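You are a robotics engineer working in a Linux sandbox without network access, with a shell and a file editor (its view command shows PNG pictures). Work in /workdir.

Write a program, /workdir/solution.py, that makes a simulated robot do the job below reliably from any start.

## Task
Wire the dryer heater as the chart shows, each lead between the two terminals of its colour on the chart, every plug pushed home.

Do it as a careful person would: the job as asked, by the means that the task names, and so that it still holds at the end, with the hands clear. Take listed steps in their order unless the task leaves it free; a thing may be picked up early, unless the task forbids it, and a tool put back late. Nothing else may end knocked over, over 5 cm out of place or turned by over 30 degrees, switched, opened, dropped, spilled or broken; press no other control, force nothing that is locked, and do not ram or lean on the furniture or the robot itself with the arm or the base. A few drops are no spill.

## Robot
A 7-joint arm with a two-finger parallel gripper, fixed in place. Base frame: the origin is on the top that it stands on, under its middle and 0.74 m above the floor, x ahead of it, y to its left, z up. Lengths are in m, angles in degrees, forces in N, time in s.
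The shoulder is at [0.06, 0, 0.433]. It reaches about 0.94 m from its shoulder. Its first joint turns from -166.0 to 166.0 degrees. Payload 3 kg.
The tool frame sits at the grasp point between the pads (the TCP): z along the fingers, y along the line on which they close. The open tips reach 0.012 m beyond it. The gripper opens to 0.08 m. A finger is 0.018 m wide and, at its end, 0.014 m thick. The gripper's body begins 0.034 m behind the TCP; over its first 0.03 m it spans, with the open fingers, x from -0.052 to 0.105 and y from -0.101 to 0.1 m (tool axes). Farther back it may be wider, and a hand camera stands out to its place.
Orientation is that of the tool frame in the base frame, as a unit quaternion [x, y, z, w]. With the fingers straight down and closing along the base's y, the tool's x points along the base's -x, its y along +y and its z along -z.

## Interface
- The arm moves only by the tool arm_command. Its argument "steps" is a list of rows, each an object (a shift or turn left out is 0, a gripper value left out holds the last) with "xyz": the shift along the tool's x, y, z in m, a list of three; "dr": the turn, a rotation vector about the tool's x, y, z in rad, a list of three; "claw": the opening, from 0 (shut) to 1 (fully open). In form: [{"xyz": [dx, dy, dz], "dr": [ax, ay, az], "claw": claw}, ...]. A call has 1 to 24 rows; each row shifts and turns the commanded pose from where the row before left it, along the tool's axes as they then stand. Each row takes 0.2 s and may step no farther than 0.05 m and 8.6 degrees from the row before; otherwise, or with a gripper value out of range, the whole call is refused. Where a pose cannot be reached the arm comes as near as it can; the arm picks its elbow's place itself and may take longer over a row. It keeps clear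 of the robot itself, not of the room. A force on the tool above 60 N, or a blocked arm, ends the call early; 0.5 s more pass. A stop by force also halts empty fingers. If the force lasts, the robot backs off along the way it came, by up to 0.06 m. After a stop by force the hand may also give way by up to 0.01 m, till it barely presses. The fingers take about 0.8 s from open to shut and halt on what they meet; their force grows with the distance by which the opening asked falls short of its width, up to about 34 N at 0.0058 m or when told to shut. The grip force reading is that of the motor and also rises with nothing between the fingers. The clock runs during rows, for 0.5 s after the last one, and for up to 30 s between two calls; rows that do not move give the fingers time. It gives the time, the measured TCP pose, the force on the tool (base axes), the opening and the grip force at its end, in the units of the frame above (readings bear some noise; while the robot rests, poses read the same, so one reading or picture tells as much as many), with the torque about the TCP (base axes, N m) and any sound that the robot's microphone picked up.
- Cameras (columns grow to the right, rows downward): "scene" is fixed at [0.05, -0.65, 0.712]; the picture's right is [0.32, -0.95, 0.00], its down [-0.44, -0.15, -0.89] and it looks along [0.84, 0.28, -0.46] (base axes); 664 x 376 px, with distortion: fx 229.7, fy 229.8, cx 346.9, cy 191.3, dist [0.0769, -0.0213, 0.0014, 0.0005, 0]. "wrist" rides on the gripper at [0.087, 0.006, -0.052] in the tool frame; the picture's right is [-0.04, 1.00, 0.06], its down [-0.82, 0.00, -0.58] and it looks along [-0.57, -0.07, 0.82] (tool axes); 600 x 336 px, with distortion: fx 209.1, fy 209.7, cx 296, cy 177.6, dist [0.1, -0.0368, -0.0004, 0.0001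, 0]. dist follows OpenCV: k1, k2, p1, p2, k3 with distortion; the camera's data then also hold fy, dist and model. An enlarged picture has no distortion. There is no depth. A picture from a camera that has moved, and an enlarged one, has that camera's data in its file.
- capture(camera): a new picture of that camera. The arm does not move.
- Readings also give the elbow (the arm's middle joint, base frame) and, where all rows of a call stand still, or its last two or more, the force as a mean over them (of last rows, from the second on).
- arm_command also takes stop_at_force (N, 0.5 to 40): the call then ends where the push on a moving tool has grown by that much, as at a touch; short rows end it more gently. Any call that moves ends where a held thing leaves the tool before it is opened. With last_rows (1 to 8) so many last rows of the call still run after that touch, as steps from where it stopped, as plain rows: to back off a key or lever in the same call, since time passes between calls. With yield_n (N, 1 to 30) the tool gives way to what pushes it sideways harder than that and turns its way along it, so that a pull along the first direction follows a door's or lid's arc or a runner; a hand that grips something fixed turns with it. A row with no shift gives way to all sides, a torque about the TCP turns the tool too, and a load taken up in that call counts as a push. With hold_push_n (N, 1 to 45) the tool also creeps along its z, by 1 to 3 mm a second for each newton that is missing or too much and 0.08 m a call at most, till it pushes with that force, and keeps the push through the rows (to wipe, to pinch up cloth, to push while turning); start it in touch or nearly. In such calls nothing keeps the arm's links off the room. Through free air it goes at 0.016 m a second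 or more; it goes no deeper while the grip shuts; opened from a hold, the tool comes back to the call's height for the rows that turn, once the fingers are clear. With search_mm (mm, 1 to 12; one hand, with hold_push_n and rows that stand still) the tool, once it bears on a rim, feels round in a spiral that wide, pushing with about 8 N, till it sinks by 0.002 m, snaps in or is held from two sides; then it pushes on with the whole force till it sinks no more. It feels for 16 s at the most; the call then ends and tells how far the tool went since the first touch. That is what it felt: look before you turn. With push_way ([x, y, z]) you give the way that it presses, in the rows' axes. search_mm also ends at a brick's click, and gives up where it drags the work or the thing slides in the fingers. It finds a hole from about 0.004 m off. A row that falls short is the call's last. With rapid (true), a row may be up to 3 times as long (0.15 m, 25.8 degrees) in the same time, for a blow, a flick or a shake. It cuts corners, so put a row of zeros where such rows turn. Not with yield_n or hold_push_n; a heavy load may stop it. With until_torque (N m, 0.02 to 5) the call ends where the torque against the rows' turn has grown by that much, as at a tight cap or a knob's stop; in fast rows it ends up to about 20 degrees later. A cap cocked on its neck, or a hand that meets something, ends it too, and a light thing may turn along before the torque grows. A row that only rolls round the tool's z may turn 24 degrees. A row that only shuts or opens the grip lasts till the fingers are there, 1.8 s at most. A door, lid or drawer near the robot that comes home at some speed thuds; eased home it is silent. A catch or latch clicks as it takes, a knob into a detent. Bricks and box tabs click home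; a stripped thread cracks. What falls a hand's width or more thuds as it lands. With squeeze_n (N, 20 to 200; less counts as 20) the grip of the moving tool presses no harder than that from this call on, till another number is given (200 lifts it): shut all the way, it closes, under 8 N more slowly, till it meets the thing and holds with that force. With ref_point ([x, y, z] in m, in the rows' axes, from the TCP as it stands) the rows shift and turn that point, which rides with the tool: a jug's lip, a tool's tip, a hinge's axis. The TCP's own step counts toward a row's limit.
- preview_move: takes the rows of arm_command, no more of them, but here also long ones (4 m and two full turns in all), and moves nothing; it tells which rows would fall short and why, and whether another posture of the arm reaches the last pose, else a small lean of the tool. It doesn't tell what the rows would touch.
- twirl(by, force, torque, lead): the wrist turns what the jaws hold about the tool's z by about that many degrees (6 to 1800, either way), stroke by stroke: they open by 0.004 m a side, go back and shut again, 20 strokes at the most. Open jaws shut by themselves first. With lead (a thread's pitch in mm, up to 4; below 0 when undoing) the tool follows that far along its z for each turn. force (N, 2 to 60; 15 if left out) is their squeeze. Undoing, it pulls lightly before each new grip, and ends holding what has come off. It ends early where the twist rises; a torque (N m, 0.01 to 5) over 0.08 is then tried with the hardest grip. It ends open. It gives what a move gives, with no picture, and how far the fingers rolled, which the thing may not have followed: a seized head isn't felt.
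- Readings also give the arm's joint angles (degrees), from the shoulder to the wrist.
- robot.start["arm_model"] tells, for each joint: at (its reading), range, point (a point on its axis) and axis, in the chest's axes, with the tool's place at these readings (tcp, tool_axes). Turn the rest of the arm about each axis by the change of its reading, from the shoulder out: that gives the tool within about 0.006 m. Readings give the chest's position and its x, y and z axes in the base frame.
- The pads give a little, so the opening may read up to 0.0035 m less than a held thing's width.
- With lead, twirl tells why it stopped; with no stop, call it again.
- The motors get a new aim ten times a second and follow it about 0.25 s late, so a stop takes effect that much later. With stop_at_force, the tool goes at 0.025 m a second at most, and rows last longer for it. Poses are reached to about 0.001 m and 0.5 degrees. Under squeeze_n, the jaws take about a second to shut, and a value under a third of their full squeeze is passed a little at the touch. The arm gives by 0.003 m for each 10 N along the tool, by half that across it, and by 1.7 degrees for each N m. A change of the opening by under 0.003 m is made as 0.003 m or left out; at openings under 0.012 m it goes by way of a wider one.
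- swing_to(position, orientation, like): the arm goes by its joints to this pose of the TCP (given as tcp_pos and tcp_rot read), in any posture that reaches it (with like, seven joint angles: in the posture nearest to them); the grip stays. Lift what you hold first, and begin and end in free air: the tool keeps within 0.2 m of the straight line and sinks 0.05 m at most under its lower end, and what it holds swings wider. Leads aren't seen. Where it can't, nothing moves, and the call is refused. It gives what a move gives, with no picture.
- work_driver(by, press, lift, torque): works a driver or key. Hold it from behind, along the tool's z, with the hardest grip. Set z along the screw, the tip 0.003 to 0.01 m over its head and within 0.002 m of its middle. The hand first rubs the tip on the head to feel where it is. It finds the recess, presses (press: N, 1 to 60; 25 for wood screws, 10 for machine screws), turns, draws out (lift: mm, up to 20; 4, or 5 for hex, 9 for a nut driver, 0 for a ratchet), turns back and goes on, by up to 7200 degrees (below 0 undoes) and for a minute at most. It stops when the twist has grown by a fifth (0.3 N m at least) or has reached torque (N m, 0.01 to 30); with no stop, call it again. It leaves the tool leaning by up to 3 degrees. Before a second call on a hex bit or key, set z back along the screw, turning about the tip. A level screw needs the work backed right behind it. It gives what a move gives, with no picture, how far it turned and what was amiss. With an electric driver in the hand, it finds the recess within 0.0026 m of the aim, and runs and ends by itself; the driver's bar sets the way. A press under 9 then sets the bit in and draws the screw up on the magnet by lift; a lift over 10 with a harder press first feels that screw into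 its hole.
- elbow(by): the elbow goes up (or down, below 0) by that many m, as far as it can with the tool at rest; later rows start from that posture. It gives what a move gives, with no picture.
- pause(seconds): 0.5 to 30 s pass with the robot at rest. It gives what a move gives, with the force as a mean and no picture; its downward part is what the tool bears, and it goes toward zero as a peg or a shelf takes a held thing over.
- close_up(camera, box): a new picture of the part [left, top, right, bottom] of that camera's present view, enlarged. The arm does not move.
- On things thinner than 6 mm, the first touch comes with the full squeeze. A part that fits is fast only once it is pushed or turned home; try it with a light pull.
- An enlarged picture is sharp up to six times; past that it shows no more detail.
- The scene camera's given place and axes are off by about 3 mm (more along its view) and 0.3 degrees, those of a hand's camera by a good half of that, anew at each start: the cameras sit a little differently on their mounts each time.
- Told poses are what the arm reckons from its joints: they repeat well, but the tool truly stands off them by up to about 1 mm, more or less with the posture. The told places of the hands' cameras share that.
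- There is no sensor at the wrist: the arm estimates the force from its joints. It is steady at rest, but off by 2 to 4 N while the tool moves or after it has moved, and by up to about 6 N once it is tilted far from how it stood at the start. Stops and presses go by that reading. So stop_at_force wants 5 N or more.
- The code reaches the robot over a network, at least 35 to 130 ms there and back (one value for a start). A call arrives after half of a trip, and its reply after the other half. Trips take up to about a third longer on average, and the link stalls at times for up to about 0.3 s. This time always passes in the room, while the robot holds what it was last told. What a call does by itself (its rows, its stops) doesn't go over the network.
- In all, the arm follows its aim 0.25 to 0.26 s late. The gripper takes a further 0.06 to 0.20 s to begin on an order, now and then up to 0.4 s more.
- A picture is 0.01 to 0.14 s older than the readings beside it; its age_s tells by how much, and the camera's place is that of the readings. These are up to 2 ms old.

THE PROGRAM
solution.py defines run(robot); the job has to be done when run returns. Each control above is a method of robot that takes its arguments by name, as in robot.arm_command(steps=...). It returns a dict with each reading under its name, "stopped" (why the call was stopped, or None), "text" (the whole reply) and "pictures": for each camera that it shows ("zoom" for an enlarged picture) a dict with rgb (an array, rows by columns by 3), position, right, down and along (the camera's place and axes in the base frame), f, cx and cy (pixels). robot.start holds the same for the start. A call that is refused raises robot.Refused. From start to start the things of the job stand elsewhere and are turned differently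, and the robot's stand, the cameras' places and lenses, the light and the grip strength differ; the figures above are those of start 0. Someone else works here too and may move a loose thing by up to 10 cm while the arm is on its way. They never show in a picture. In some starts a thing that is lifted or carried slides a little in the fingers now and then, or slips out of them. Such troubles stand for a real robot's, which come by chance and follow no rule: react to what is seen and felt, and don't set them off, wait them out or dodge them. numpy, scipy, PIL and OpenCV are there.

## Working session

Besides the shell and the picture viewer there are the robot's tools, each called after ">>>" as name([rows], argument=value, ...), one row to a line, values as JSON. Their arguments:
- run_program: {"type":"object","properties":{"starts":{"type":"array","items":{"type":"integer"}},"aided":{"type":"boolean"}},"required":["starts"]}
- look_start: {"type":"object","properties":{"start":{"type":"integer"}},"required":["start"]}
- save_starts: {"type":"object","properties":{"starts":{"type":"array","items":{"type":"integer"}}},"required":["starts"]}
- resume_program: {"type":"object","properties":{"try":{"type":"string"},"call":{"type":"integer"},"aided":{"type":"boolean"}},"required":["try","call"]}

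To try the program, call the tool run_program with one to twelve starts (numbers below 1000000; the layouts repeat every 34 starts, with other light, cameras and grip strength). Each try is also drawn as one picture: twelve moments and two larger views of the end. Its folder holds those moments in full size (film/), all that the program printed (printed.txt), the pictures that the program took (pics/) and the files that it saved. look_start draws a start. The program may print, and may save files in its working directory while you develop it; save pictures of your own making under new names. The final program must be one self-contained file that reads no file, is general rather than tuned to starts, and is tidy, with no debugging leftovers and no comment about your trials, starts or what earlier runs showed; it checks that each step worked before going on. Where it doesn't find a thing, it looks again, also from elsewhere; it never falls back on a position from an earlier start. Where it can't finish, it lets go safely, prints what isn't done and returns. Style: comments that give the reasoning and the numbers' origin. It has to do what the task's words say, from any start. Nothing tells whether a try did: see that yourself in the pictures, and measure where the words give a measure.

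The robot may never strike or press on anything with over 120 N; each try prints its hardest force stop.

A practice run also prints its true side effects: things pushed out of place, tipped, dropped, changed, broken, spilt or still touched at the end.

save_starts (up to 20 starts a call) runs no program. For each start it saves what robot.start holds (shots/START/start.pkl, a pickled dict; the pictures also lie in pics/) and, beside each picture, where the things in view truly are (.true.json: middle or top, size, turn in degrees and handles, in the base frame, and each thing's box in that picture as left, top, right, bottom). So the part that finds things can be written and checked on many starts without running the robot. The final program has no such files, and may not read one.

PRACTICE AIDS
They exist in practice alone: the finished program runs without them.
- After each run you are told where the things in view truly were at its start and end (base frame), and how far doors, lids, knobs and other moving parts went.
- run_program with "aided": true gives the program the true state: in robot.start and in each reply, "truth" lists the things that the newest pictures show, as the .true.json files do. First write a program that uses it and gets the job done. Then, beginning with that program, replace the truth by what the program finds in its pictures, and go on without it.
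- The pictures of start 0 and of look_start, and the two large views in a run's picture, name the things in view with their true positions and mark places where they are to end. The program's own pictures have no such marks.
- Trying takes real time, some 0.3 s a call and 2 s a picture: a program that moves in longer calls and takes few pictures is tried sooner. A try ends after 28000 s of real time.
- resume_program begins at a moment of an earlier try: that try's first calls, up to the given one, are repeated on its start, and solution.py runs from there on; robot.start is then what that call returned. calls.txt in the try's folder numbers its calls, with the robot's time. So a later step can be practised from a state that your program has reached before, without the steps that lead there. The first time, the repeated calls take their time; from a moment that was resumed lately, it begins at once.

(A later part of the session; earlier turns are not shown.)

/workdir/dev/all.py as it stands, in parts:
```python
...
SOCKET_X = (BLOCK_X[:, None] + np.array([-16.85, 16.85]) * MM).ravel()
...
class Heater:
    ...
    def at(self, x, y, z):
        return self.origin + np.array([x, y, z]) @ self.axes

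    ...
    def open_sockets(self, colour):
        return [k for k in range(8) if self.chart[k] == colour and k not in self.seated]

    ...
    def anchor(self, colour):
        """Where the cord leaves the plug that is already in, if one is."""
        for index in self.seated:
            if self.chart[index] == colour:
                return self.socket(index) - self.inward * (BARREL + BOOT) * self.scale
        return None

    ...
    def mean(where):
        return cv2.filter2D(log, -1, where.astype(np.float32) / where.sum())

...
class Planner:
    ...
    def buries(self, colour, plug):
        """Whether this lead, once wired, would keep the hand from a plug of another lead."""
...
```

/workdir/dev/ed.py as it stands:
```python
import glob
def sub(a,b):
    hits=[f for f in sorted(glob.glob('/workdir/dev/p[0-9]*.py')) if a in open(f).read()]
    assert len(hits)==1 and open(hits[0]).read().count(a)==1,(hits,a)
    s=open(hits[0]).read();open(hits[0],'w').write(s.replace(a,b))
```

View /workdir/runs/024_start40/film.png

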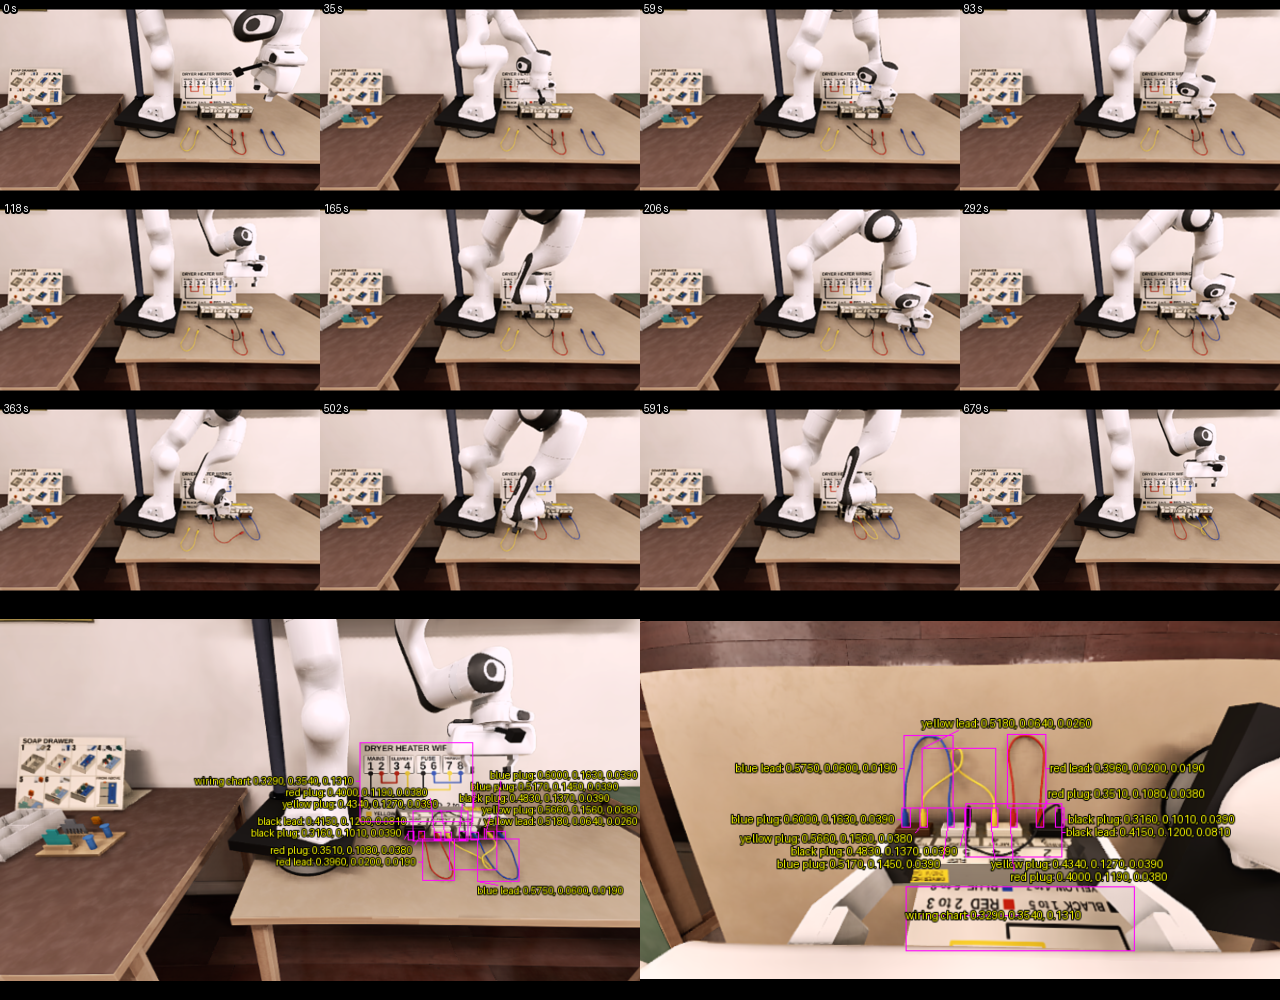

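```bash
cd /workdir; cat dev/show.py; grep -c . runs/024_start14/dbg.txt; grep SURVEY runs/024_start14/dbg.txt | cat -n | cut -c1-150; grep SURVEY runs/024_start2/dbg.txt | cat -n | cut -c1-150 | tail -8
```

```text
# python3 dev/show.py RUN [cols] : survey pictures of a run, turned so that the heater is on top
exec(open('/workdir/dev/ld.py').read())
L,V=load(sys.argv[1]);ims=[]
for v in V:
    if v['tag']=='survey' and v['val'][0]==0:
        im=bgr(v['view'])[::-1,::-1].copy();cv2.putText(im,str(v['n']),(4,322),0,.8,(0,255,0),2);ims.append(im)
sel=eval(sys.argv[2]) if len(sys.argv)>2 else range(len(ims))
mont([ims[k] for k in sel if k<len(ims)],4,W=400,H=222)
1068
     1	SURVEY bla[-144.  -34.]15/0.98 bla[-88. -26.]15/0.94 red[ 58. -26.]21/1.00 red[  8. -50.]27/1.00 yel[-138. -170.]3/1.00 yel[-194. -172.]9/0.95 
     2	SURVEY bla[-144.  -34.]15/0.97 bla[-88. -26.]9/0.91 red[38. -8.]-21/0.99 yel[-138. -168.]3/1.00 yel[-194. -172.]9/0.95 blu[ 78. -72.]-57/1.00 b
     3	SURVEY bla[-144.  -34.]15/0.98 bla[-88. -26.]15/0.92 red[-222.  -76.]81/0.94 yel[-194. -172.]9/0.95 yel[-138. -168.]3/0.69 blu[  30. -148.]-69/
     4	SURVEY bla[-142.  -38.]15/0.97 bla[-88. -26.]15/0.93 yel[-194. -172.]9/0.95 yel[-140. -168.]3/0.68 blu[  30. -150.]-69/1.00 blu[  6. -96.]-69/0
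     5	SURVEY bla[-142.  -40.]15/0.98 bla[-88. -28.]15/0.90 yel[-138. -168.]3/1.00 yel[-194. -172.]9/0.95 blu[-68. -58.]39/1.00 blu[-78. -46.]36/0.00 
     6	SURVEY bla[-142.  -38.]15/0.98 bla[-90. -24.]9/0.93 yel[-138. -168.]3/1.00 yel[-194. -172.]9/0.95 blu[  52. -202.]99/1.00 blu[  41. -201.]78/0.
     7	SURVEY bla[-142.  -38.]15/0.97 bla[-90. -24.]9/0.93 yel[-138. -168.]3/1.00 yel[-192. -174.]3/0.94 front -0.29
     8	SURVEY bla[-90. -22.]15/0.98 bla[-144.  -36.]15/0.95 yel[-192. -154.]69/1.00 yel[-205. -147.]36/0.00 front -0.29
     9	SURVEY bla[-90. -22.]15/0.99 bla[-144.  -34.]15/0.95 front -0.29
    10	SURVEY bla[-90. -22.]15/0.99 bla[-144.  -32.]9/0.98 front -0.29
    11	SURVEY bla[-90. -20.]15/0.98 bla[-144.  -32.]9/0.96 front -0.29
    12	SURVEY bla[-90. -20.]15/0.98 bla[-144.  -36.]15/0.97 front -0.29
    13	SURVEY bla[-144.  -32.]15/0.99 bla[-92. -26.]15/0.95 front -0.29
    14	SURVEY bla[-144.  -32.]15/0.99 bla[-92. -26.]15/0.95 front -0.29
    15	SURVEY bla[-144.  -34.]15/0.97 bla[-92. -26.]15/0.94 front -0.29
    16	SURVEY bla[-90. -22.]15/0.97 bla[-144.  -32.]9/0.97 front -0.29
    17	SURVEY bla[-146.  -32.]15/0.99 bla[-90. -22.]15/0.98 front -0.29
    18	SURVEY bla[-90. -22.]15/0.99 bla[-148.  -32.]9/0.98 front -0.29
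    19	SURVEY bla[-198. -148.]27/0.97 bla[-110.  -84.]9/0.94 front -0.29
    20	SURVEY bla[ -82. -204.]33/0.98 bla[   2. -168.]27/0.96 front -0.29
    21	SURVEY bla[   4. -120.]-57/0.91 bla[  18. -109.]-57/0.00 front -0.29
    22	SURVEY front -0.29
     6	SURVEY red[108. -74.]-30/0.80 red[ 60. -48.]-36/0.79 blu[210. -64.]-48/0.99 blu[220. -52.]-42/0.00 front -0.289
     7	SURVEY red[ 60. -46.]-30/0.81 red[108. -74.]-30/0.76 front -0.289
     8	SURVEY red[  26. -116.]-12/0.93 red[   4. -126.]120/0.67 front -0.289
     9	SURVEY red[ 202. -146.]0/0.95 red[  92. -178.]30/0.92 front -0.289
    10	SURVEY red[  -2. -182.]-54/1.00 red[-124. -140.]-18/0.98 front -0.289
    11	SURVEY red[   6. -162.]-84/0.94 red[  17. -157.]-69/0.00 front -0.289
    12	SURVEY red[  38. -208.]-102/0.93 red[  47. -209.]-90/0.00 front -0.289
    13	SURVEY front -0.289
```

```bash
cd /workdir; python3 dev/show.py 024_start14 "[0,1,4,8,17,18,19,21]"; cp /tmp/m.png /tmp/a.png; python3 dev/show.py 024_start2 "[0,2,6,7,8,9,10,11]"; python3 -c "
import cv2,numpy as np
cv2.imwrite('/tmp/m.png',np.vstack([cv2.imread('/tmp/a.png'),cv2.imread('/tmp/m.png')]))"; dev/rg 024_start14 445 456
```

```text
CORD 1 -4 0.62
BETTER 0 0 0.75
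#448 arm_c 2 655.7 [0.6238 0.0884 0.1234] [0.9 1.5 -2.0] 0.0184 [11 34 -2 120 4 24 62]
#449 arm_c 1 656.4 [0.626 0.09 0.1235] [0.5 2.0 -1.5] 0.0184 [12 35 -3 120 3 25 63]
#450 arm_c 3 657.6 [0.6253 0.0891 0.0779] [0.9 2.7 -0.7] 0.0184 [11 41 -2 117 4 20 62]
#451 arm_c 2 660.3 [0.626 0.0898 0.0236] [0.5 1.8 -0.4] 0.0184 [11 49 -2 113 5 16 62]
#452 arm_c 15 663.3 [0.6267 0.089 0.0129] [-2.2 2.1 -1.4] 0.0184 [10 51 -1 112 5 16 61] stopped in row 12: changed by as much as was asked; the comman
TOUCH [ 0.9 -0.3 3. ] 1.4
#453 arm_c 6 664.5 [0.626 0.0892 0.013] [-1.5 1.2 -1.0] 0.0184 [10 51 -1 112 5 16 61] stopped in row 3: changed by as much as was asked; the commanded
TOUCH [ 0.2 -0.1 3.1] 1.5
FAILED
#454 arm_c 2 665.5 [0.6261 0.0892 0.0131] [-1.7 1.3 -1.2] 0.0184 [10 51 -1 112 5 16 61]
#455 arm_c 3 668.6 [0.6259 0.0897 0.0773] [-0.4 2.1 -0.9] 0.0184 [11 41 -2 117 5 20 62]
#456 arm_c 2 670.4 [0.6258 0.0896 0.0778] [-1.6 1.7 0.6] 0.0798 [11 41 -2 117 5 20 62]
```

View /tmp/m.png

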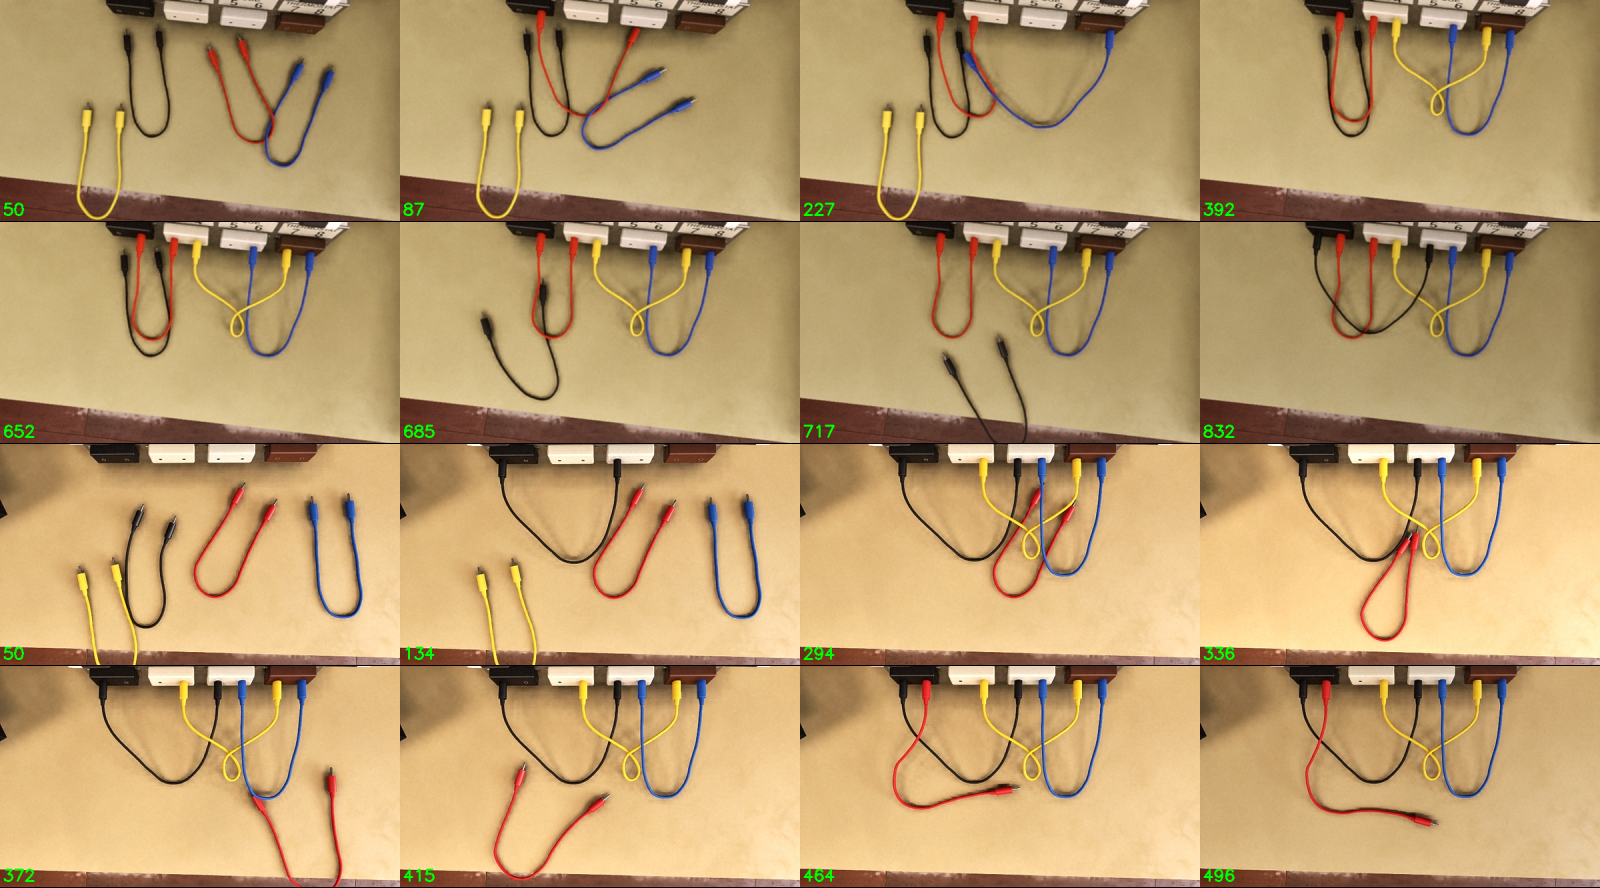

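```bash
cd /workdir/dev; python3 - <<'EOF'
from ed import sub
sub('''        # The fewest plugs that get buried in any order of the leads that begins with this one.
        rest = {other.colour for other in self.plugs} - {plug.colour}
        buried = min(sum(self.buries(earlier, other) for other in self.plugs
                         for earlier, later in itertools.combinations((plug.colour, *order), 2)
                         if other.colour == later) for order in itertools.permutations(rest))
''','''        buried = self.burial(first=plug.colour)
''')
sub('''    def socket_for(self, plug):''','''    def burial(self, first=None, spared=None):
        """The cost of the plugs that get buried in the best order of the leads."""
        orders = itertools.permutations({plug.colour for plug in self.plugs})
        return 1.5 * min(sum(self.buries(earlier, plug)
                             for plug in self.plugs if plug.colour != spared
                             for earlier in order[:order.index(plug.colour)])
                         for order in orders if first in (None, order[0]))

    def socket_for(self, plug):''')
sub('''            sequel = self.socket_for(plug)[0]
''','''            plugged = laid = self.socket_for(plug)[0]
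            # Where every order buries some lead, it pays to draw that one out beforehand.
            spared = self.burial(spared=plug.colour)
            if spared < self.burial() and all(h.plug.colour != plug.colour for h in self.tried):
                laid = min(spared, plugged)
''')
sub("                hold.cost += sequel\n","                hold.cost += plugged if hold.direct else laid\n")
sub('''        anchored = heater.anchor(plug.colour) is not None
''','''        anchored = heater.anchor(plug.colour) is not None
        goal_x = SOCKET_X[heater.open_sockets(plug.colour)].mean()
''')
sub('''                    + 2 * np.linalg.norm(heater.at(x, y, 0) - plug.middle)
''','''                    + 2 * np.linalg.norm(heater.at(x, y, 0) - plug.middle)
                    + 2 * abs(x - goal_x) * (not anchored)
''')
EOF
cd ..; cat dev/t_plan.py; python3 dev/t_plan.py 024_start14 "[50]"; python3 dev/t_plan.py 024_start2 "[50,134,336]";python3 dev/t_plan.py 024_start40 "[50]"
```

```text
# replays the surveys of a run through the planner:  t_plan.py RUN [indices]
exec(open('/workdir/dev/ld.py').read())
def planner_at(L,V,n):
    h=Heater(*V[-1]['K']['h']);h.chart=[0,1,1,2,0,3,2,3]
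    r=_R();r.start=L[0]['reply'];arm=Arm(r)
    k=[i for i,v in enumerate(V) if v['n']==n][0];vs=[V[k]]
    while k+len(vs)<len(V) and V[k+len(vs)]['tag']=='survey' and V[k+len(vs)]['val'][0]!=0: vs.append(V[k+len(vs)])
    h.seated=set(vs[0]['val'][1]);it=iter(vs+vs[-1:]*6);arm.joints=vs[0]['joints']
    arm.travel=lambda *a,**k:True;arm.settle=lambda:0;arm.close_up=lambda p:next(it)['view'];arm.shortfall=lambda p:''
    P=Planner(arm,h);P.survey();return P
def drawp(P,hold=None,goal=None):
    b=P.bench;im=np.full(b.seen.shape+(3,),120,np.uint8);im[b.seen]=255
    for c in range(4): im[b.leads[...,c]]=PAL[c]
    pt=lambda p:tuple(int(v) for v in b.cells(p))[::-1]
    for p in P.plugs:
        cv2.arrowedLine(im,pt(p.middle),pt(p.middle+p.axis*.03),(0,200,0) if p.score else (255,0,255),1,tipLength=.3)
        cv2.line(im,pt(p.middle),pt(p.middle+np.cross(p.axis,UP)*p.bend()*.015),(0,200,0) if p.score else (255,0,255),1)
    for o,c in ((hold,(255,0,255)),(goal,(0,160,0))):
        if o: cv2.circle(im,pt(o.point),8,c,2);cv2.line(im,pt(o.point),pt(o.point+heading(o.yaw)*.025),c,2)
    return im[::-1][60:440,280:1000].copy()
if __name__=='__main__':
    ims=[]
    for run,sel in zip(sys.argv[1::2],sys.argv[2::2]):
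        L,V=load(run);S=[v['n'] for v in V if v['tag']=='survey' and v['val'][0]==0]
        for n in eval(sel):
            n=S[n] if n<40 else n
            t=time.time();P=planner_at(L,V,n);t1=time.time();hold=P.choose();goal=hold and not hold.direct and P.destination(hold)
            if hold: print(run,n,COLOURS[hold.plug.colour],'d',round(hold.distance,3),'skew',hold.skew,'cost %.2f cl %.2f'%(hold.cost,hold.clutter),'socket %.2f %d'%tuple(np.add(P.socket_for(hold.plug)[:2],(0,1))),np.array(P.socket_for(hold.plug)[2]),'t %.1f %.1f'%(t1-t,time.time()-t1))
            ims.append(drawp(P,hold,goal))
    mont(ims,3,W=540,H=285)
024_start14 50 black d 0.037 skew 0 cost 1.19 cl 0.00 socket 5.11 1 [-0.19] t 2.4 2.7
024_start2 50 black d 0 skew 0 cost 1.12 cl 0.00 socket 2.44 5 [] t 1.5 2.4
024_start2 134 red d 0.137 skew 0 cost 2.57 cl 0.00 socket 0.88 2 [] t 1.2 2.0
024_start2 336 red d 0.047 skew 0 cost 4.66 cl 0.00 socket 3.43 2 [-0.19] t 1.3 0.4Traceback (most recent call last):
  File "/workdir/dev/t_plan.py", line 27, in <module>
    t=time.time();P=planner_at(L,V,n);t1=time.time();hold=P.choose();goal=hold and not hold.direct and P.destination(hold)
                    ~~~~~~~~~~^^^^^^^
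  File "/workdir/dev/t_plan.py", line 6, in planner_at
    k=[i for i,v in enumerate(V) if v['n']==n][0];vs=[V[k]]
      ~~~~~~~~~~~~~~~~~~~~~~~~~~~~~~~~~~~~~~~~^^^
IndexError: list index out of range
```

```bash
cd /workdir; dev/mk
```

```text
(no output)
```

>>> run_program(starts=[3,4,7,8,10,11,12,13,15,16,18])

```text
start 3: the program ran to its end; ended at 1050 s after 667 calls; force stops 0; side effects: none; picture: runs/025_start3/film.png
truly, at the start (base frame, m): yellow lead middle [0.378, -0.053, 0.001]; yellow plug middle [0.336, 0.039, 0.004], turned 9.0 degrees; yellow plug middle [0.391, 0.048, 0.004], turned 9.0 degrees; black lead middle [0.493, -0.063, 0.001]; black plug middle [0.434, 0.02, 0.004], turned 19.0 degrees; black plug middle [0.487, 0.038, 0.004], turned 19.0 degrees; red lead middle [0.606, -0.088, 0.002]; red plug middle [0.585, 0.011, 0.004], turned -3.0 degrees; red plug middle [0.64, 0.007, 0.004], turned -4.0 degrees; blue lead middle [0.586, -0.009, 0.001]; blue plug middle [0.568, 0.091, 0.004], turned -6.0 degrees; blue plug middle [0.624, 0.085, 0.004], turned -6.0 degrees; wiring chart middle [0.602, 0.374, 0.138], turned -1.0 degrees
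truly, at the end (base frame, m): yellow lead middle [0.567, 0.021, 0.03]; yellow plug middle [0.618, 0.109, 0.04], turned 8.0 degrees; yellow plug middle [0.489, 0.09, 0.04], turned 9.0 degrees; black lead middle [0.467, -0.005, 0.024]; black plug middle [0.374, 0.071, 0.04], turned 9.0 degrees; black plug middle [0.537, 0.096, 0.04], turned 8.0 degrees; red lead middle [0.442, -0.013, 0.021]; red plug middle [0.407, 0.077, 0.04], turned 9.0 degrees; red plug middle [0.455, 0.084, 0.04], turned 9.0 degrees; blue lead middle [0.624, 0.014, 0.021]; blue plug middle [0.57, 0.102, 0.04], turned 9.0 degrees; blue plug middle [0.652, 0.114, 0.04], turned 9.0 degrees; wiring chart middle [0.602, 0.374, 0.138], turned -1.0 degrees
All eight plugs are home.
rounds 15
real 930 cpu 77

start 4: the program ran to its end; ended at 1288 s after 822 calls; force stops 0; side effects: none; picture: runs/025_start4/film.png
truly, at the start (base frame, m): yellow lead middle [0.39, -0.014, 0.0]; yellow plug middle [0.335, 0.072, 0.003], turned 17.0 degrees; yellow plug middle [0.389, 0.088, 0.003], turned 17.0 degrees; black lead middle [0.47, -0.01, 0.0]; black plug middle [0.468, 0.092, 0.003], turned -14.0 degrees; black plug middle [0.521, 0.079, 0.003], turned -18.0 degrees; red lead middle [0.551, 0.022, 0.0]; red plug middle [0.567, 0.123, 0.003], turned -25.0 degrees; red plug middle [0.618, 0.099, 0.003], turned -25.0 degrees; blue lead middle [0.768, -0.031, 0.0]; blue plug middle [0.699, 0.045, 0.003], turned 26.0 degrees; blue plug middle [0.749, 0.07, 0.003], turned 26.0 degrees; wiring chart middle [0.452, 0.42, 0.14], turned 14.0 degrees
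truly, at the end (base frame, m): yellow lead middle [0.579, 0.083, 0.031]; yellow plug middle [0.635, 0.171, 0.041], turned 7.0 degrees; yellow plug middle [0.502, 0.154, 0.041], turned 8.0 degrees; black lead middle [0.48, 0.063, 0.023]; black plug middle [0.551, 0.161, 0.041], turned -173.0 degrees; black plug middle [0.384, 0.139, 0.041], turned -172.0 degrees; red lead middle [0.456, 0.051, 0.025]; red plug middle [0.418, 0.144, 0.041], turned 7.0 degrees; red plug middle [0.468, 0.15, 0.041], turned 7.0 degrees; blue lead middle [0.638, 0.075, 0.027]; blue plug middle [0.586, 0.165, 0.041], turned 7.0 degrees; blue plug middle [0.67, 0.176, 0.041], turned 8.0 degrees; wiring chart middle [0.452, 0.42, 0.14], turned 14.0 degrees
All eight plugs are home.
rounds 17
real 1119 cpu 83

start 7: the program ran to its end; ended at 687 s after 444 calls; force stops 0; side effects: none; picture: runs/025_start7/film.png
truly, at the start (base frame, m): yellow lead middle [0.34, 0.193, -0.001]; yellow plug middle [0.239, 0.18, 0.002], turned 81.0 degrees; yellow plug middle [0.248, 0.236, 0.002], turned 81.0 degrees; black lead middle [0.419, 0.304, -0.001]; black plug middle [0.325, 0.344, 0.002], turned 51.0 degrees; black plug middle [0.36, 0.387, 0.002], turned 51.0 degrees; red lead middle [0.514, 0.42, 0.001]; red plug middle [0.415, 0.419, 0.002], turned 75.0 degrees; red plug middle [0.422, 0.468, 0.002], turned 74.0 degrees; blue lead middle [0.529, 0.447, -0.001]; blue plug middle [0.448, 0.512, 0.002], turned 36.0 degrees; blue plug middle [0.495, 0.542, 0.002], turned 38.0 degrees; wiring chart middle [0.058, 0.592, 0.128], turned 39.0 degrees
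truly, at the end (base frame, m): yellow lead middle [0.371, 0.43, 0.025]; yellow plug middle [0.355, 0.53, 0.039], turned 48.0 degrees; yellow plug middle [0.267, 0.43, 0.039], turned 50.0 degrees; black lead middle [0.311, 0.346, 0.018]; black plug middle [0.19, 0.34, 0.039], turned 49.0 degrees; black plug middle [0.3, 0.467, 0.039], turned 49.0 degrees; red lead middle [0.3, 0.323, 0.021]; red plug middle [0.212, 0.367, 0.039], turned 49.0 degrees; red plug middle [0.244, 0.404, 0.039], turned 49.0 degrees; blue lead middle [0.421, 0.461, 0.022]; blue plug middle [0.322, 0.493, 0.039], turned 49.0 degrees; blue plug middle [0.377, 0.557, 0.039], turned 49.0 degrees; wiring chart middle [0.058, 0.592, 0.128], turned 39.0 degrees
All eight plugs are home.
rounds 9
real 606 cpu 40

start 8: the program ran to its end; ended at 873 s after 599 calls; force stops 0; side effects: none; picture: runs/025_start8/film.png
truly, at the start (base frame, m): yellow lead middle [0.297, 0.001, -0.005]; yellow plug middle [0.314, 0.101, -0.002], turned -26.0 degrees; yellow plug middle [0.365, 0.077, -0.002], turned -26.0 degrees; black lead middle [0.497, -0.024, -0.005]; black plug middle [0.468, 0.075, -0.002], turned 0.0 degrees; black plug middle [0.524, 0.075, -0.002], turned 0.0 degrees; red lead middle [0.584, -0.054, -0.005]; red plug middle [0.558, 0.045, -0.002], turned -2.0 degrees; red plug middle [0.614, 0.044, -0.002], turned -2.0 degrees; blue lead middle [0.83, 0.092, -0.005]; blue plug middle [0.753, 0.16, -0.002], turned 32.0 degrees; blue plug middle [0.801, 0.19, -0.002], turned 32.0 degrees; wiring chart middle [0.574, 0.351, 0.123], turned 0.0 degrees
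truly, at the end (base frame, m): yellow lead middle [0.575, 0.052, 0.024]; yellow plug middle [0.499, 0.124, 0.036], turned -174.0 degrees; yellow plug middle [0.634, 0.136, 0.036], turned -176.0 degrees; black lead middle [0.471, 0.033, 0.017]; black plug middle [0.379, 0.114, 0.036], turned 5.0 degrees; black plug middle [0.549, 0.129, 0.036], turned 5.0 degrees; red lead middle [0.447, 0.023, 0.018]; red plug middle [0.414, 0.117, 0.036], turned 5.0 degrees; red plug middle [0.464, 0.121, 0.036], turned 5.0 degrees; blue lead middle [0.632, 0.04, 0.018]; blue plug middle [0.584, 0.132, 0.036], turned 5.0 degrees; blue plug middle [0.669, 0.139, 0.036], turned 5.0 degrees; wiring chart middle [0.574, 0.351, 0.123], turned 0.0 degrees
All eight plugs are home.
rounds 12
real 758 cpu 49

start 10: the program ran to its end; ended at 902 s after 567 calls; force stops 0; side effects: none; picture: runs/025_start10/film.png
truly, at the start (base frame, m): yellow lead middle [0.207, -0.277, -0.003]; yellow plug middle [0.24, -0.182, 0.0], turned -35.0 degrees; yellow plug middle [0.286, -0.214, 0.0], turned -35.0 degrees; black lead middle [0.249, -0.356, -0.003]; black plug middle [0.311, -0.276, 0.0], turned -54.0 degrees; black plug middle [0.344, -0.321, 0.0], turned -54.0 degrees; red lead middle [0.367, -0.459, -0.003]; red plug middle [0.392, -0.361, 0.0], turned -31.0 degrees; red plug middle [0.44, -0.39, 0.0], turned -31.0 degrees; blue lead middle [0.551, -0.515, -0.003]; blue plug middle [0.578, -0.417, 0.0], turned -31.0 degrees; blue plug middle [0.626, -0.446, 0.0], turned -31.0 degrees; wiring chart middle [0.501, 0.02, 0.134], turned -45.0 degrees
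truly, at the end (base frame, m): yellow lead middle [0.39, -0.368, 0.021]; yellow plug middle [0.4, -0.257, 0.036], turned -39.0 degrees; yellow plug middle [0.5, -0.339, 0.037], turned -40.0 degrees; black lead middle [0.318, -0.305, 0.018]; black plug middle [0.311, -0.184, 0.036], turned -39.0 degrees; black plug middle [0.436, -0.288, 0.036], turned -40.0 degrees; red lead middle [0.297, -0.288, 0.018]; red plug middle [0.374, -0.236, 0.036], turned -39.0 degrees; red plug middle [0.336, -0.206, 0.036], turned -39.0 degrees; blue lead middle [0.434, -0.407, 0.017]; blue plug middle [0.463, -0.308, 0.036], turned -39.0 degrees; blue plug middle [0.526, -0.36, 0.036], turned -39.0 degrees; wiring chart middle [0.501, 0.02, 0.134], turned -45.0 degrees
All eight plugs are home.
rounds 12
real 820 cpu 64

start 11: the program ran to its end; ended at 900 s after 593 calls; force stops 0; side effects: none; picture: runs/025_start11/film.png
truly, at the start (base frame, m): yellow lead middle [0.018, -0.358, -0.001]; yellow plug middle [0.108, -0.309, 0.003], turned -77.0 degrees; yellow plug middle [0.12, -0.363, 0.003], turned -77.0 degrees; black lead middle [0.206, -0.382, 0.0]; black plug middle [0.282, -0.313, 0.003], turned -64.0 degrees; black plug middle [0.307, -0.363, 0.003], turned -64.0 degrees; red lead middle [0.208, -0.515, 0.0]; red plug middle [0.285, -0.447, 0.003], turned -65.0 degrees; red plug middle [0.309, -0.497, 0.003], turned -65.0 degrees; blue lead middle [0.356, -0.595, 0.0]; blue plug middle [0.454, -0.563, 0.003], turned -88.0 degrees; blue plug middle [0.456, -0.619, 0.003], turned -88.0 degrees; wiring chart middle [0.47, -0.143, 0.124], turned -44.0 degrees
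truly, at the end (base frame, m): yellow lead middle [0.296, -0.455, 0.031]; yellow plug middle [0.397, -0.473, 0.042], turned -60.0 degrees; yellow plug middle [0.327, -0.353, 0.042], turned -59.0 degrees; black lead middle [0.233, -0.366, 0.021]; black plug middle [0.264, -0.247, 0.042], turned -59.0 degrees; black plug middle [0.353, -0.397, 0.042], turned -60.0 degrees; red lead middle [0.212, -0.348, 0.022]; red plug middle [0.282, -0.277, 0.042], turned -59.0 degrees; red plug middle [0.308, -0.322, 0.042], turned -59.0 degrees; blue lead middle [0.311, -0.516, 0.022]; blue plug middle [0.37, -0.429, 0.042], turned -59.0 degrees; blue plug middle [0.416, -0.504, 0.042], turned -60.0 degrees; wiring chart middle [0.47, -0.143, 0.124], turned -44.0 degrees
All eight plugs are home.
rounds 11
real 821 cpu 74

start 12: the program ran to its end; ended at 932 s after 618 calls; force stops 0; side effects: none; picture: runs/025_start12/film.png
truly, at the start (base frame, m): yellow lead middle [0.289, 0.189, -0.005]; yellow plug middle [0.23, 0.272, -0.002], turned 20.0 degrees; yellow plug middle [0.282, 0.291, -0.002], turned 20.0 degrees; black lead middle [0.3, 0.381, -0.005]; black plug middle [0.199, 0.372, -0.002], turned 80.0 degrees; black plug middle [0.208, 0.427, -0.002], turned 79.0 degrees; red lead middle [0.334, 0.464, -0.005]; red plug middle [0.253, 0.525, -0.002], turned 37.0 degrees; red plug middle [0.298, 0.558, -0.002], turned 36.0 degrees; blue lead middle [0.469, 0.574, -0.005]; blue plug middle [0.367, 0.57, -0.002], turned 76.0 degrees; blue plug middle [0.38, 0.624, -0.002], turned 76.0 degrees; wiring chart middle [-0.009, 0.693, 0.132], turned 62.0 degrees
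truly, at the end (base frame, m): yellow lead middle [0.304, 0.488, 0.017]; yellow plug middle [0.277, 0.585, 0.034], turned 56.0 degrees; yellow plug middle [0.201, 0.476, 0.035], turned 58.0 degrees; black lead middle [0.255, 0.399, 0.016]; black plug middle [0.136, 0.377, 0.035], turned 57.0 degrees; black plug middle [0.228, 0.517, 0.035], turned 56.0 degrees; red lead middle [0.249, 0.375, 0.017]; red plug middle [0.155, 0.405, 0.035], turned 56.0 degrees; red plug middle [0.182, 0.447, 0.035], turned 57.0 degrees; blue lead middle [0.349, 0.528, 0.016]; blue plug middle [0.247, 0.546, 0.035], turned 57.0 degrees; blue plug middle [0.293, 0.616, 0.035], turned 56.0 degrees; wiring chart middle [-0.009, 0.693, 0.132], turned 62.0 degrees
All eight plugs are home.
rounds 12
real 799 cpu 51

start 13: the program ran to its end; ended at 944 s after 622 calls; force stops 0; side effects: none; picture: runs/025_start13/film.png
truly, at the start (base frame, m): yellow lead middle [0.339, -0.004, 0.001]; yellow plug middle [0.281, 0.079, 0.004], turned 20.0 degrees; yellow plug middle [0.333, 0.096, 0.004], turned 20.0 degrees; black lead middle [0.333, 0.108, 0.001]; black plug middle [0.351, 0.208, 0.004], turned -26.0 degrees; black plug middle [0.401, 0.183, 0.004], turned -26.0 degrees; red lead middle [0.535, 0.11, 0.001]; red plug middle [0.469, 0.187, 0.004], turned 24.0 degrees; red plug middle [0.52, 0.21, 0.004], turned 24.0 degrees; blue lead middle [0.651, 0.078, 0.001]; blue plug middle [0.679, 0.176, 0.004], turned -32.0 degrees; blue plug middle [0.726, 0.146, 0.004], turned -32.0 degrees
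truly, at the end (base frame, m): yellow lead middle [0.549, 0.186, 0.028]; yellow plug middle [0.588, 0.253, 0.041], turned 11.0 degrees; yellow plug middle [0.46, 0.238, 0.04], turned -172.0 degrees; black lead middle [0.436, 0.146, 0.021]; black plug middle [0.347, 0.223, 0.04], turned 8.0 degrees; black plug middle [0.507, 0.243, 0.04], turned 6.0 degrees; red lead middle [0.422, 0.141, 0.024]; red plug middle [0.379, 0.228, 0.04], turned 7.0 degrees; red plug middle [0.427, 0.233, 0.04], turned 7.0 degrees; blue lead middle [0.592, 0.159, 0.021]; blue plug middle [0.541, 0.248, 0.04], turned 7.0 degrees; blue plug middle [0.621, 0.257, 0.04], turned 7.0 degrees; wiring chart middle [0.5, 0.551, 0.128], turned 9.0 degrees
All eight plugs are home.
rounds 13
real 843 cpu 54

start 15: the program ran to its end; ended at 803 s after 535 calls; force stops 0; side effects: none; picture: runs/025_start15/film.png
truly, at the start (base frame, m): yellow lead middle [0.361, 0.131, -0.007]; yellow plug middle [0.26, 0.139, -0.004], turned 70.0 degrees; yellow plug middle [0.279, 0.191, -0.004], turned 70.0 degrees; black lead middle [0.473, 0.207, -0.007]; black plug middle [0.374, 0.231, -0.004], turned 60.0 degrees; black plug middle [0.402, 0.28, -0.004], turned 60.0 degrees; red lead middle [0.53, 0.292, -0.007]; red plug middle [0.462, 0.369, -0.004], turned 25.0 degrees; red plug middle [0.513, 0.393, -0.004], turned 25.0 degrees; blue lead middle [0.6, 0.388, -0.007]; blue plug middle [0.545, 0.475, -0.004], turned 16.0 degrees; blue plug middle [0.599, 0.491, -0.004], turned 16.0 degrees
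truly, at the end (base frame, m): yellow lead middle [0.467, 0.315, 0.023]; yellow plug middle [0.479, 0.418, 0.034], turned 34.0 degrees; yellow plug middle [0.366, 0.342, 0.034], turned 34.0 degrees; black lead middle [0.385, 0.25, 0.014]; black plug middle [0.265, 0.275, 0.034], turned 34.0 degrees; black plug middle [0.408, 0.37, 0.034], turned 33.0 degrees; red lead middle [0.368, 0.229, 0.016]; red plug middle [0.294, 0.295, 0.034], turned 34.0 degrees; red plug middle [0.336, 0.323, 0.034], turned 34.0 degrees; blue lead middle [0.525, 0.334, 0.014]; blue plug middle [0.437, 0.39, 0.034], turned 34.0 degrees; blue plug middle [0.509, 0.437, 0.034], turned 34.0 degrees
All eight plugs are home.
rounds 11
real 702 cpu 47

start 16: the program ran to its end; ended at 1185 s after 744 calls; force stops 0; side effects: none; picture: runs/025_start16/film.png
truly, at the start (base frame, m): yellow lead middle [0.244, 0.228, -0.003]; yellow plug middle [0.16, 0.286, 0.0], turned 39.0 degrees; yellow plug middle [0.203, 0.322, 0.0], turned 39.0 degrees; black lead middle [0.338, 0.294, -0.003]; black plug middle [0.253, 0.351, 0.0], turned 40.0 degrees; black plug middle [0.296, 0.387, 0.0], turned 40.0 degrees; red lead middle [0.445, 0.386, -0.003]; red plug middle [0.376, 0.461, 0.0], turned 27.0 degrees; red plug middle [0.426, 0.486, 0.0], turned 27.0 degrees; blue lead middle [0.556, 0.521, -0.003]; blue plug middle [0.455, 0.541, 0.0], turned 63.0 degrees; blue plug middle [0.481, 0.591, 0.0], turned 63.0 degrees
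truly, at the end (base frame, m): yellow lead middle [0.375, 0.427, 0.02]; yellow plug middle [0.362, 0.527, 0.038], turned 48.0 degrees; yellow plug middle [0.272, 0.425, 0.038], turned 49.0 degrees; black lead middle [0.314, 0.341, 0.017]; black plug middle [0.192, 0.334, 0.038], turned 49.0 degrees; black plug middle [0.305, 0.463, 0.038], turned 49.0 degrees; red lead middle [0.306, 0.318, 0.021]; red plug middle [0.215, 0.36, 0.038], turned 49.0 degrees; red plug middle [0.249, 0.399, 0.038], turned 49.0 degrees; blue lead middle [0.429, 0.458, 0.018]; blue plug middle [0.329, 0.489, 0.038], turned 49.0 degrees; blue plug middle [0.385, 0.554, 0.038], turned 49.0 degrees; wiring chart middle [0.068, 0.572, 0.127], turned 60.0 degrees
All eight plugs are home.
rounds 16
real 1020 cpu 81

start 18: the program ran to its end; ended at 963 s after 622 calls; force stops 0; side effects: none; picture: runs/025_start18/film.png
truly, at the start (base frame, m): yellow lead middle [0.317, 0.218, -0.006]; yellow plug middle [0.22, 0.25, -0.003], turned 56.0 degrees; yellow plug middle [0.251, 0.296, -0.003], turned 56.0 degrees; black lead middle [0.336, 0.339, -0.006]; black plug middle [0.241, 0.38, -0.003], turned 51.0 degrees; black plug middle [0.276, 0.423, -0.003], turned 51.0 degrees; red lead middle [0.384, 0.476, -0.006]; red plug middle [0.282, 0.47, -0.003], turned 77.0 degrees; red plug middle [0.294, 0.525, -0.003], turned 77.0 degrees; blue lead middle [0.475, 0.502, -0.006]; blue plug middle [0.41, 0.583, -0.003], turned 24.0 degrees; blue plug middle [0.462, 0.604, -0.003], turned 22.0 degrees; wiring chart middle [0.074, 0.666, 0.13], turned 53.0 degrees
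truly, at the end (base frame, m): yellow lead middle [0.316, 0.457, 0.026]; yellow plug middle [0.29, 0.56, 0.036], turned 56.0 degrees; yellow plug middle [0.213, 0.443, 0.036], turned 56.0 degrees; black lead middle [0.273, 0.376, 0.024]; black plug middle [0.145, 0.339, 0.036], turned 57.0 degrees; black plug middle [0.242, 0.486, 0.036], turned 57.0 degrees; red lead middle [0.252, 0.329, 0.025]; red plug middle [0.193, 0.413, 0.036], turned -123.0 degrees; red plug middle [0.165, 0.369, 0.036], turned -123.0 degrees; blue lead middle [0.365, 0.501, 0.015]; blue plug middle [0.261, 0.517, 0.036], turned 57.0 degrees; blue plug middle [0.309, 0.591, 0.036], turned 57.0 degrees; wiring chart middle [0.074, 0.666, 0.13], turned 53.0 degrees
All eight plugs are home.
rounds 13
real 851 cpu 57
```

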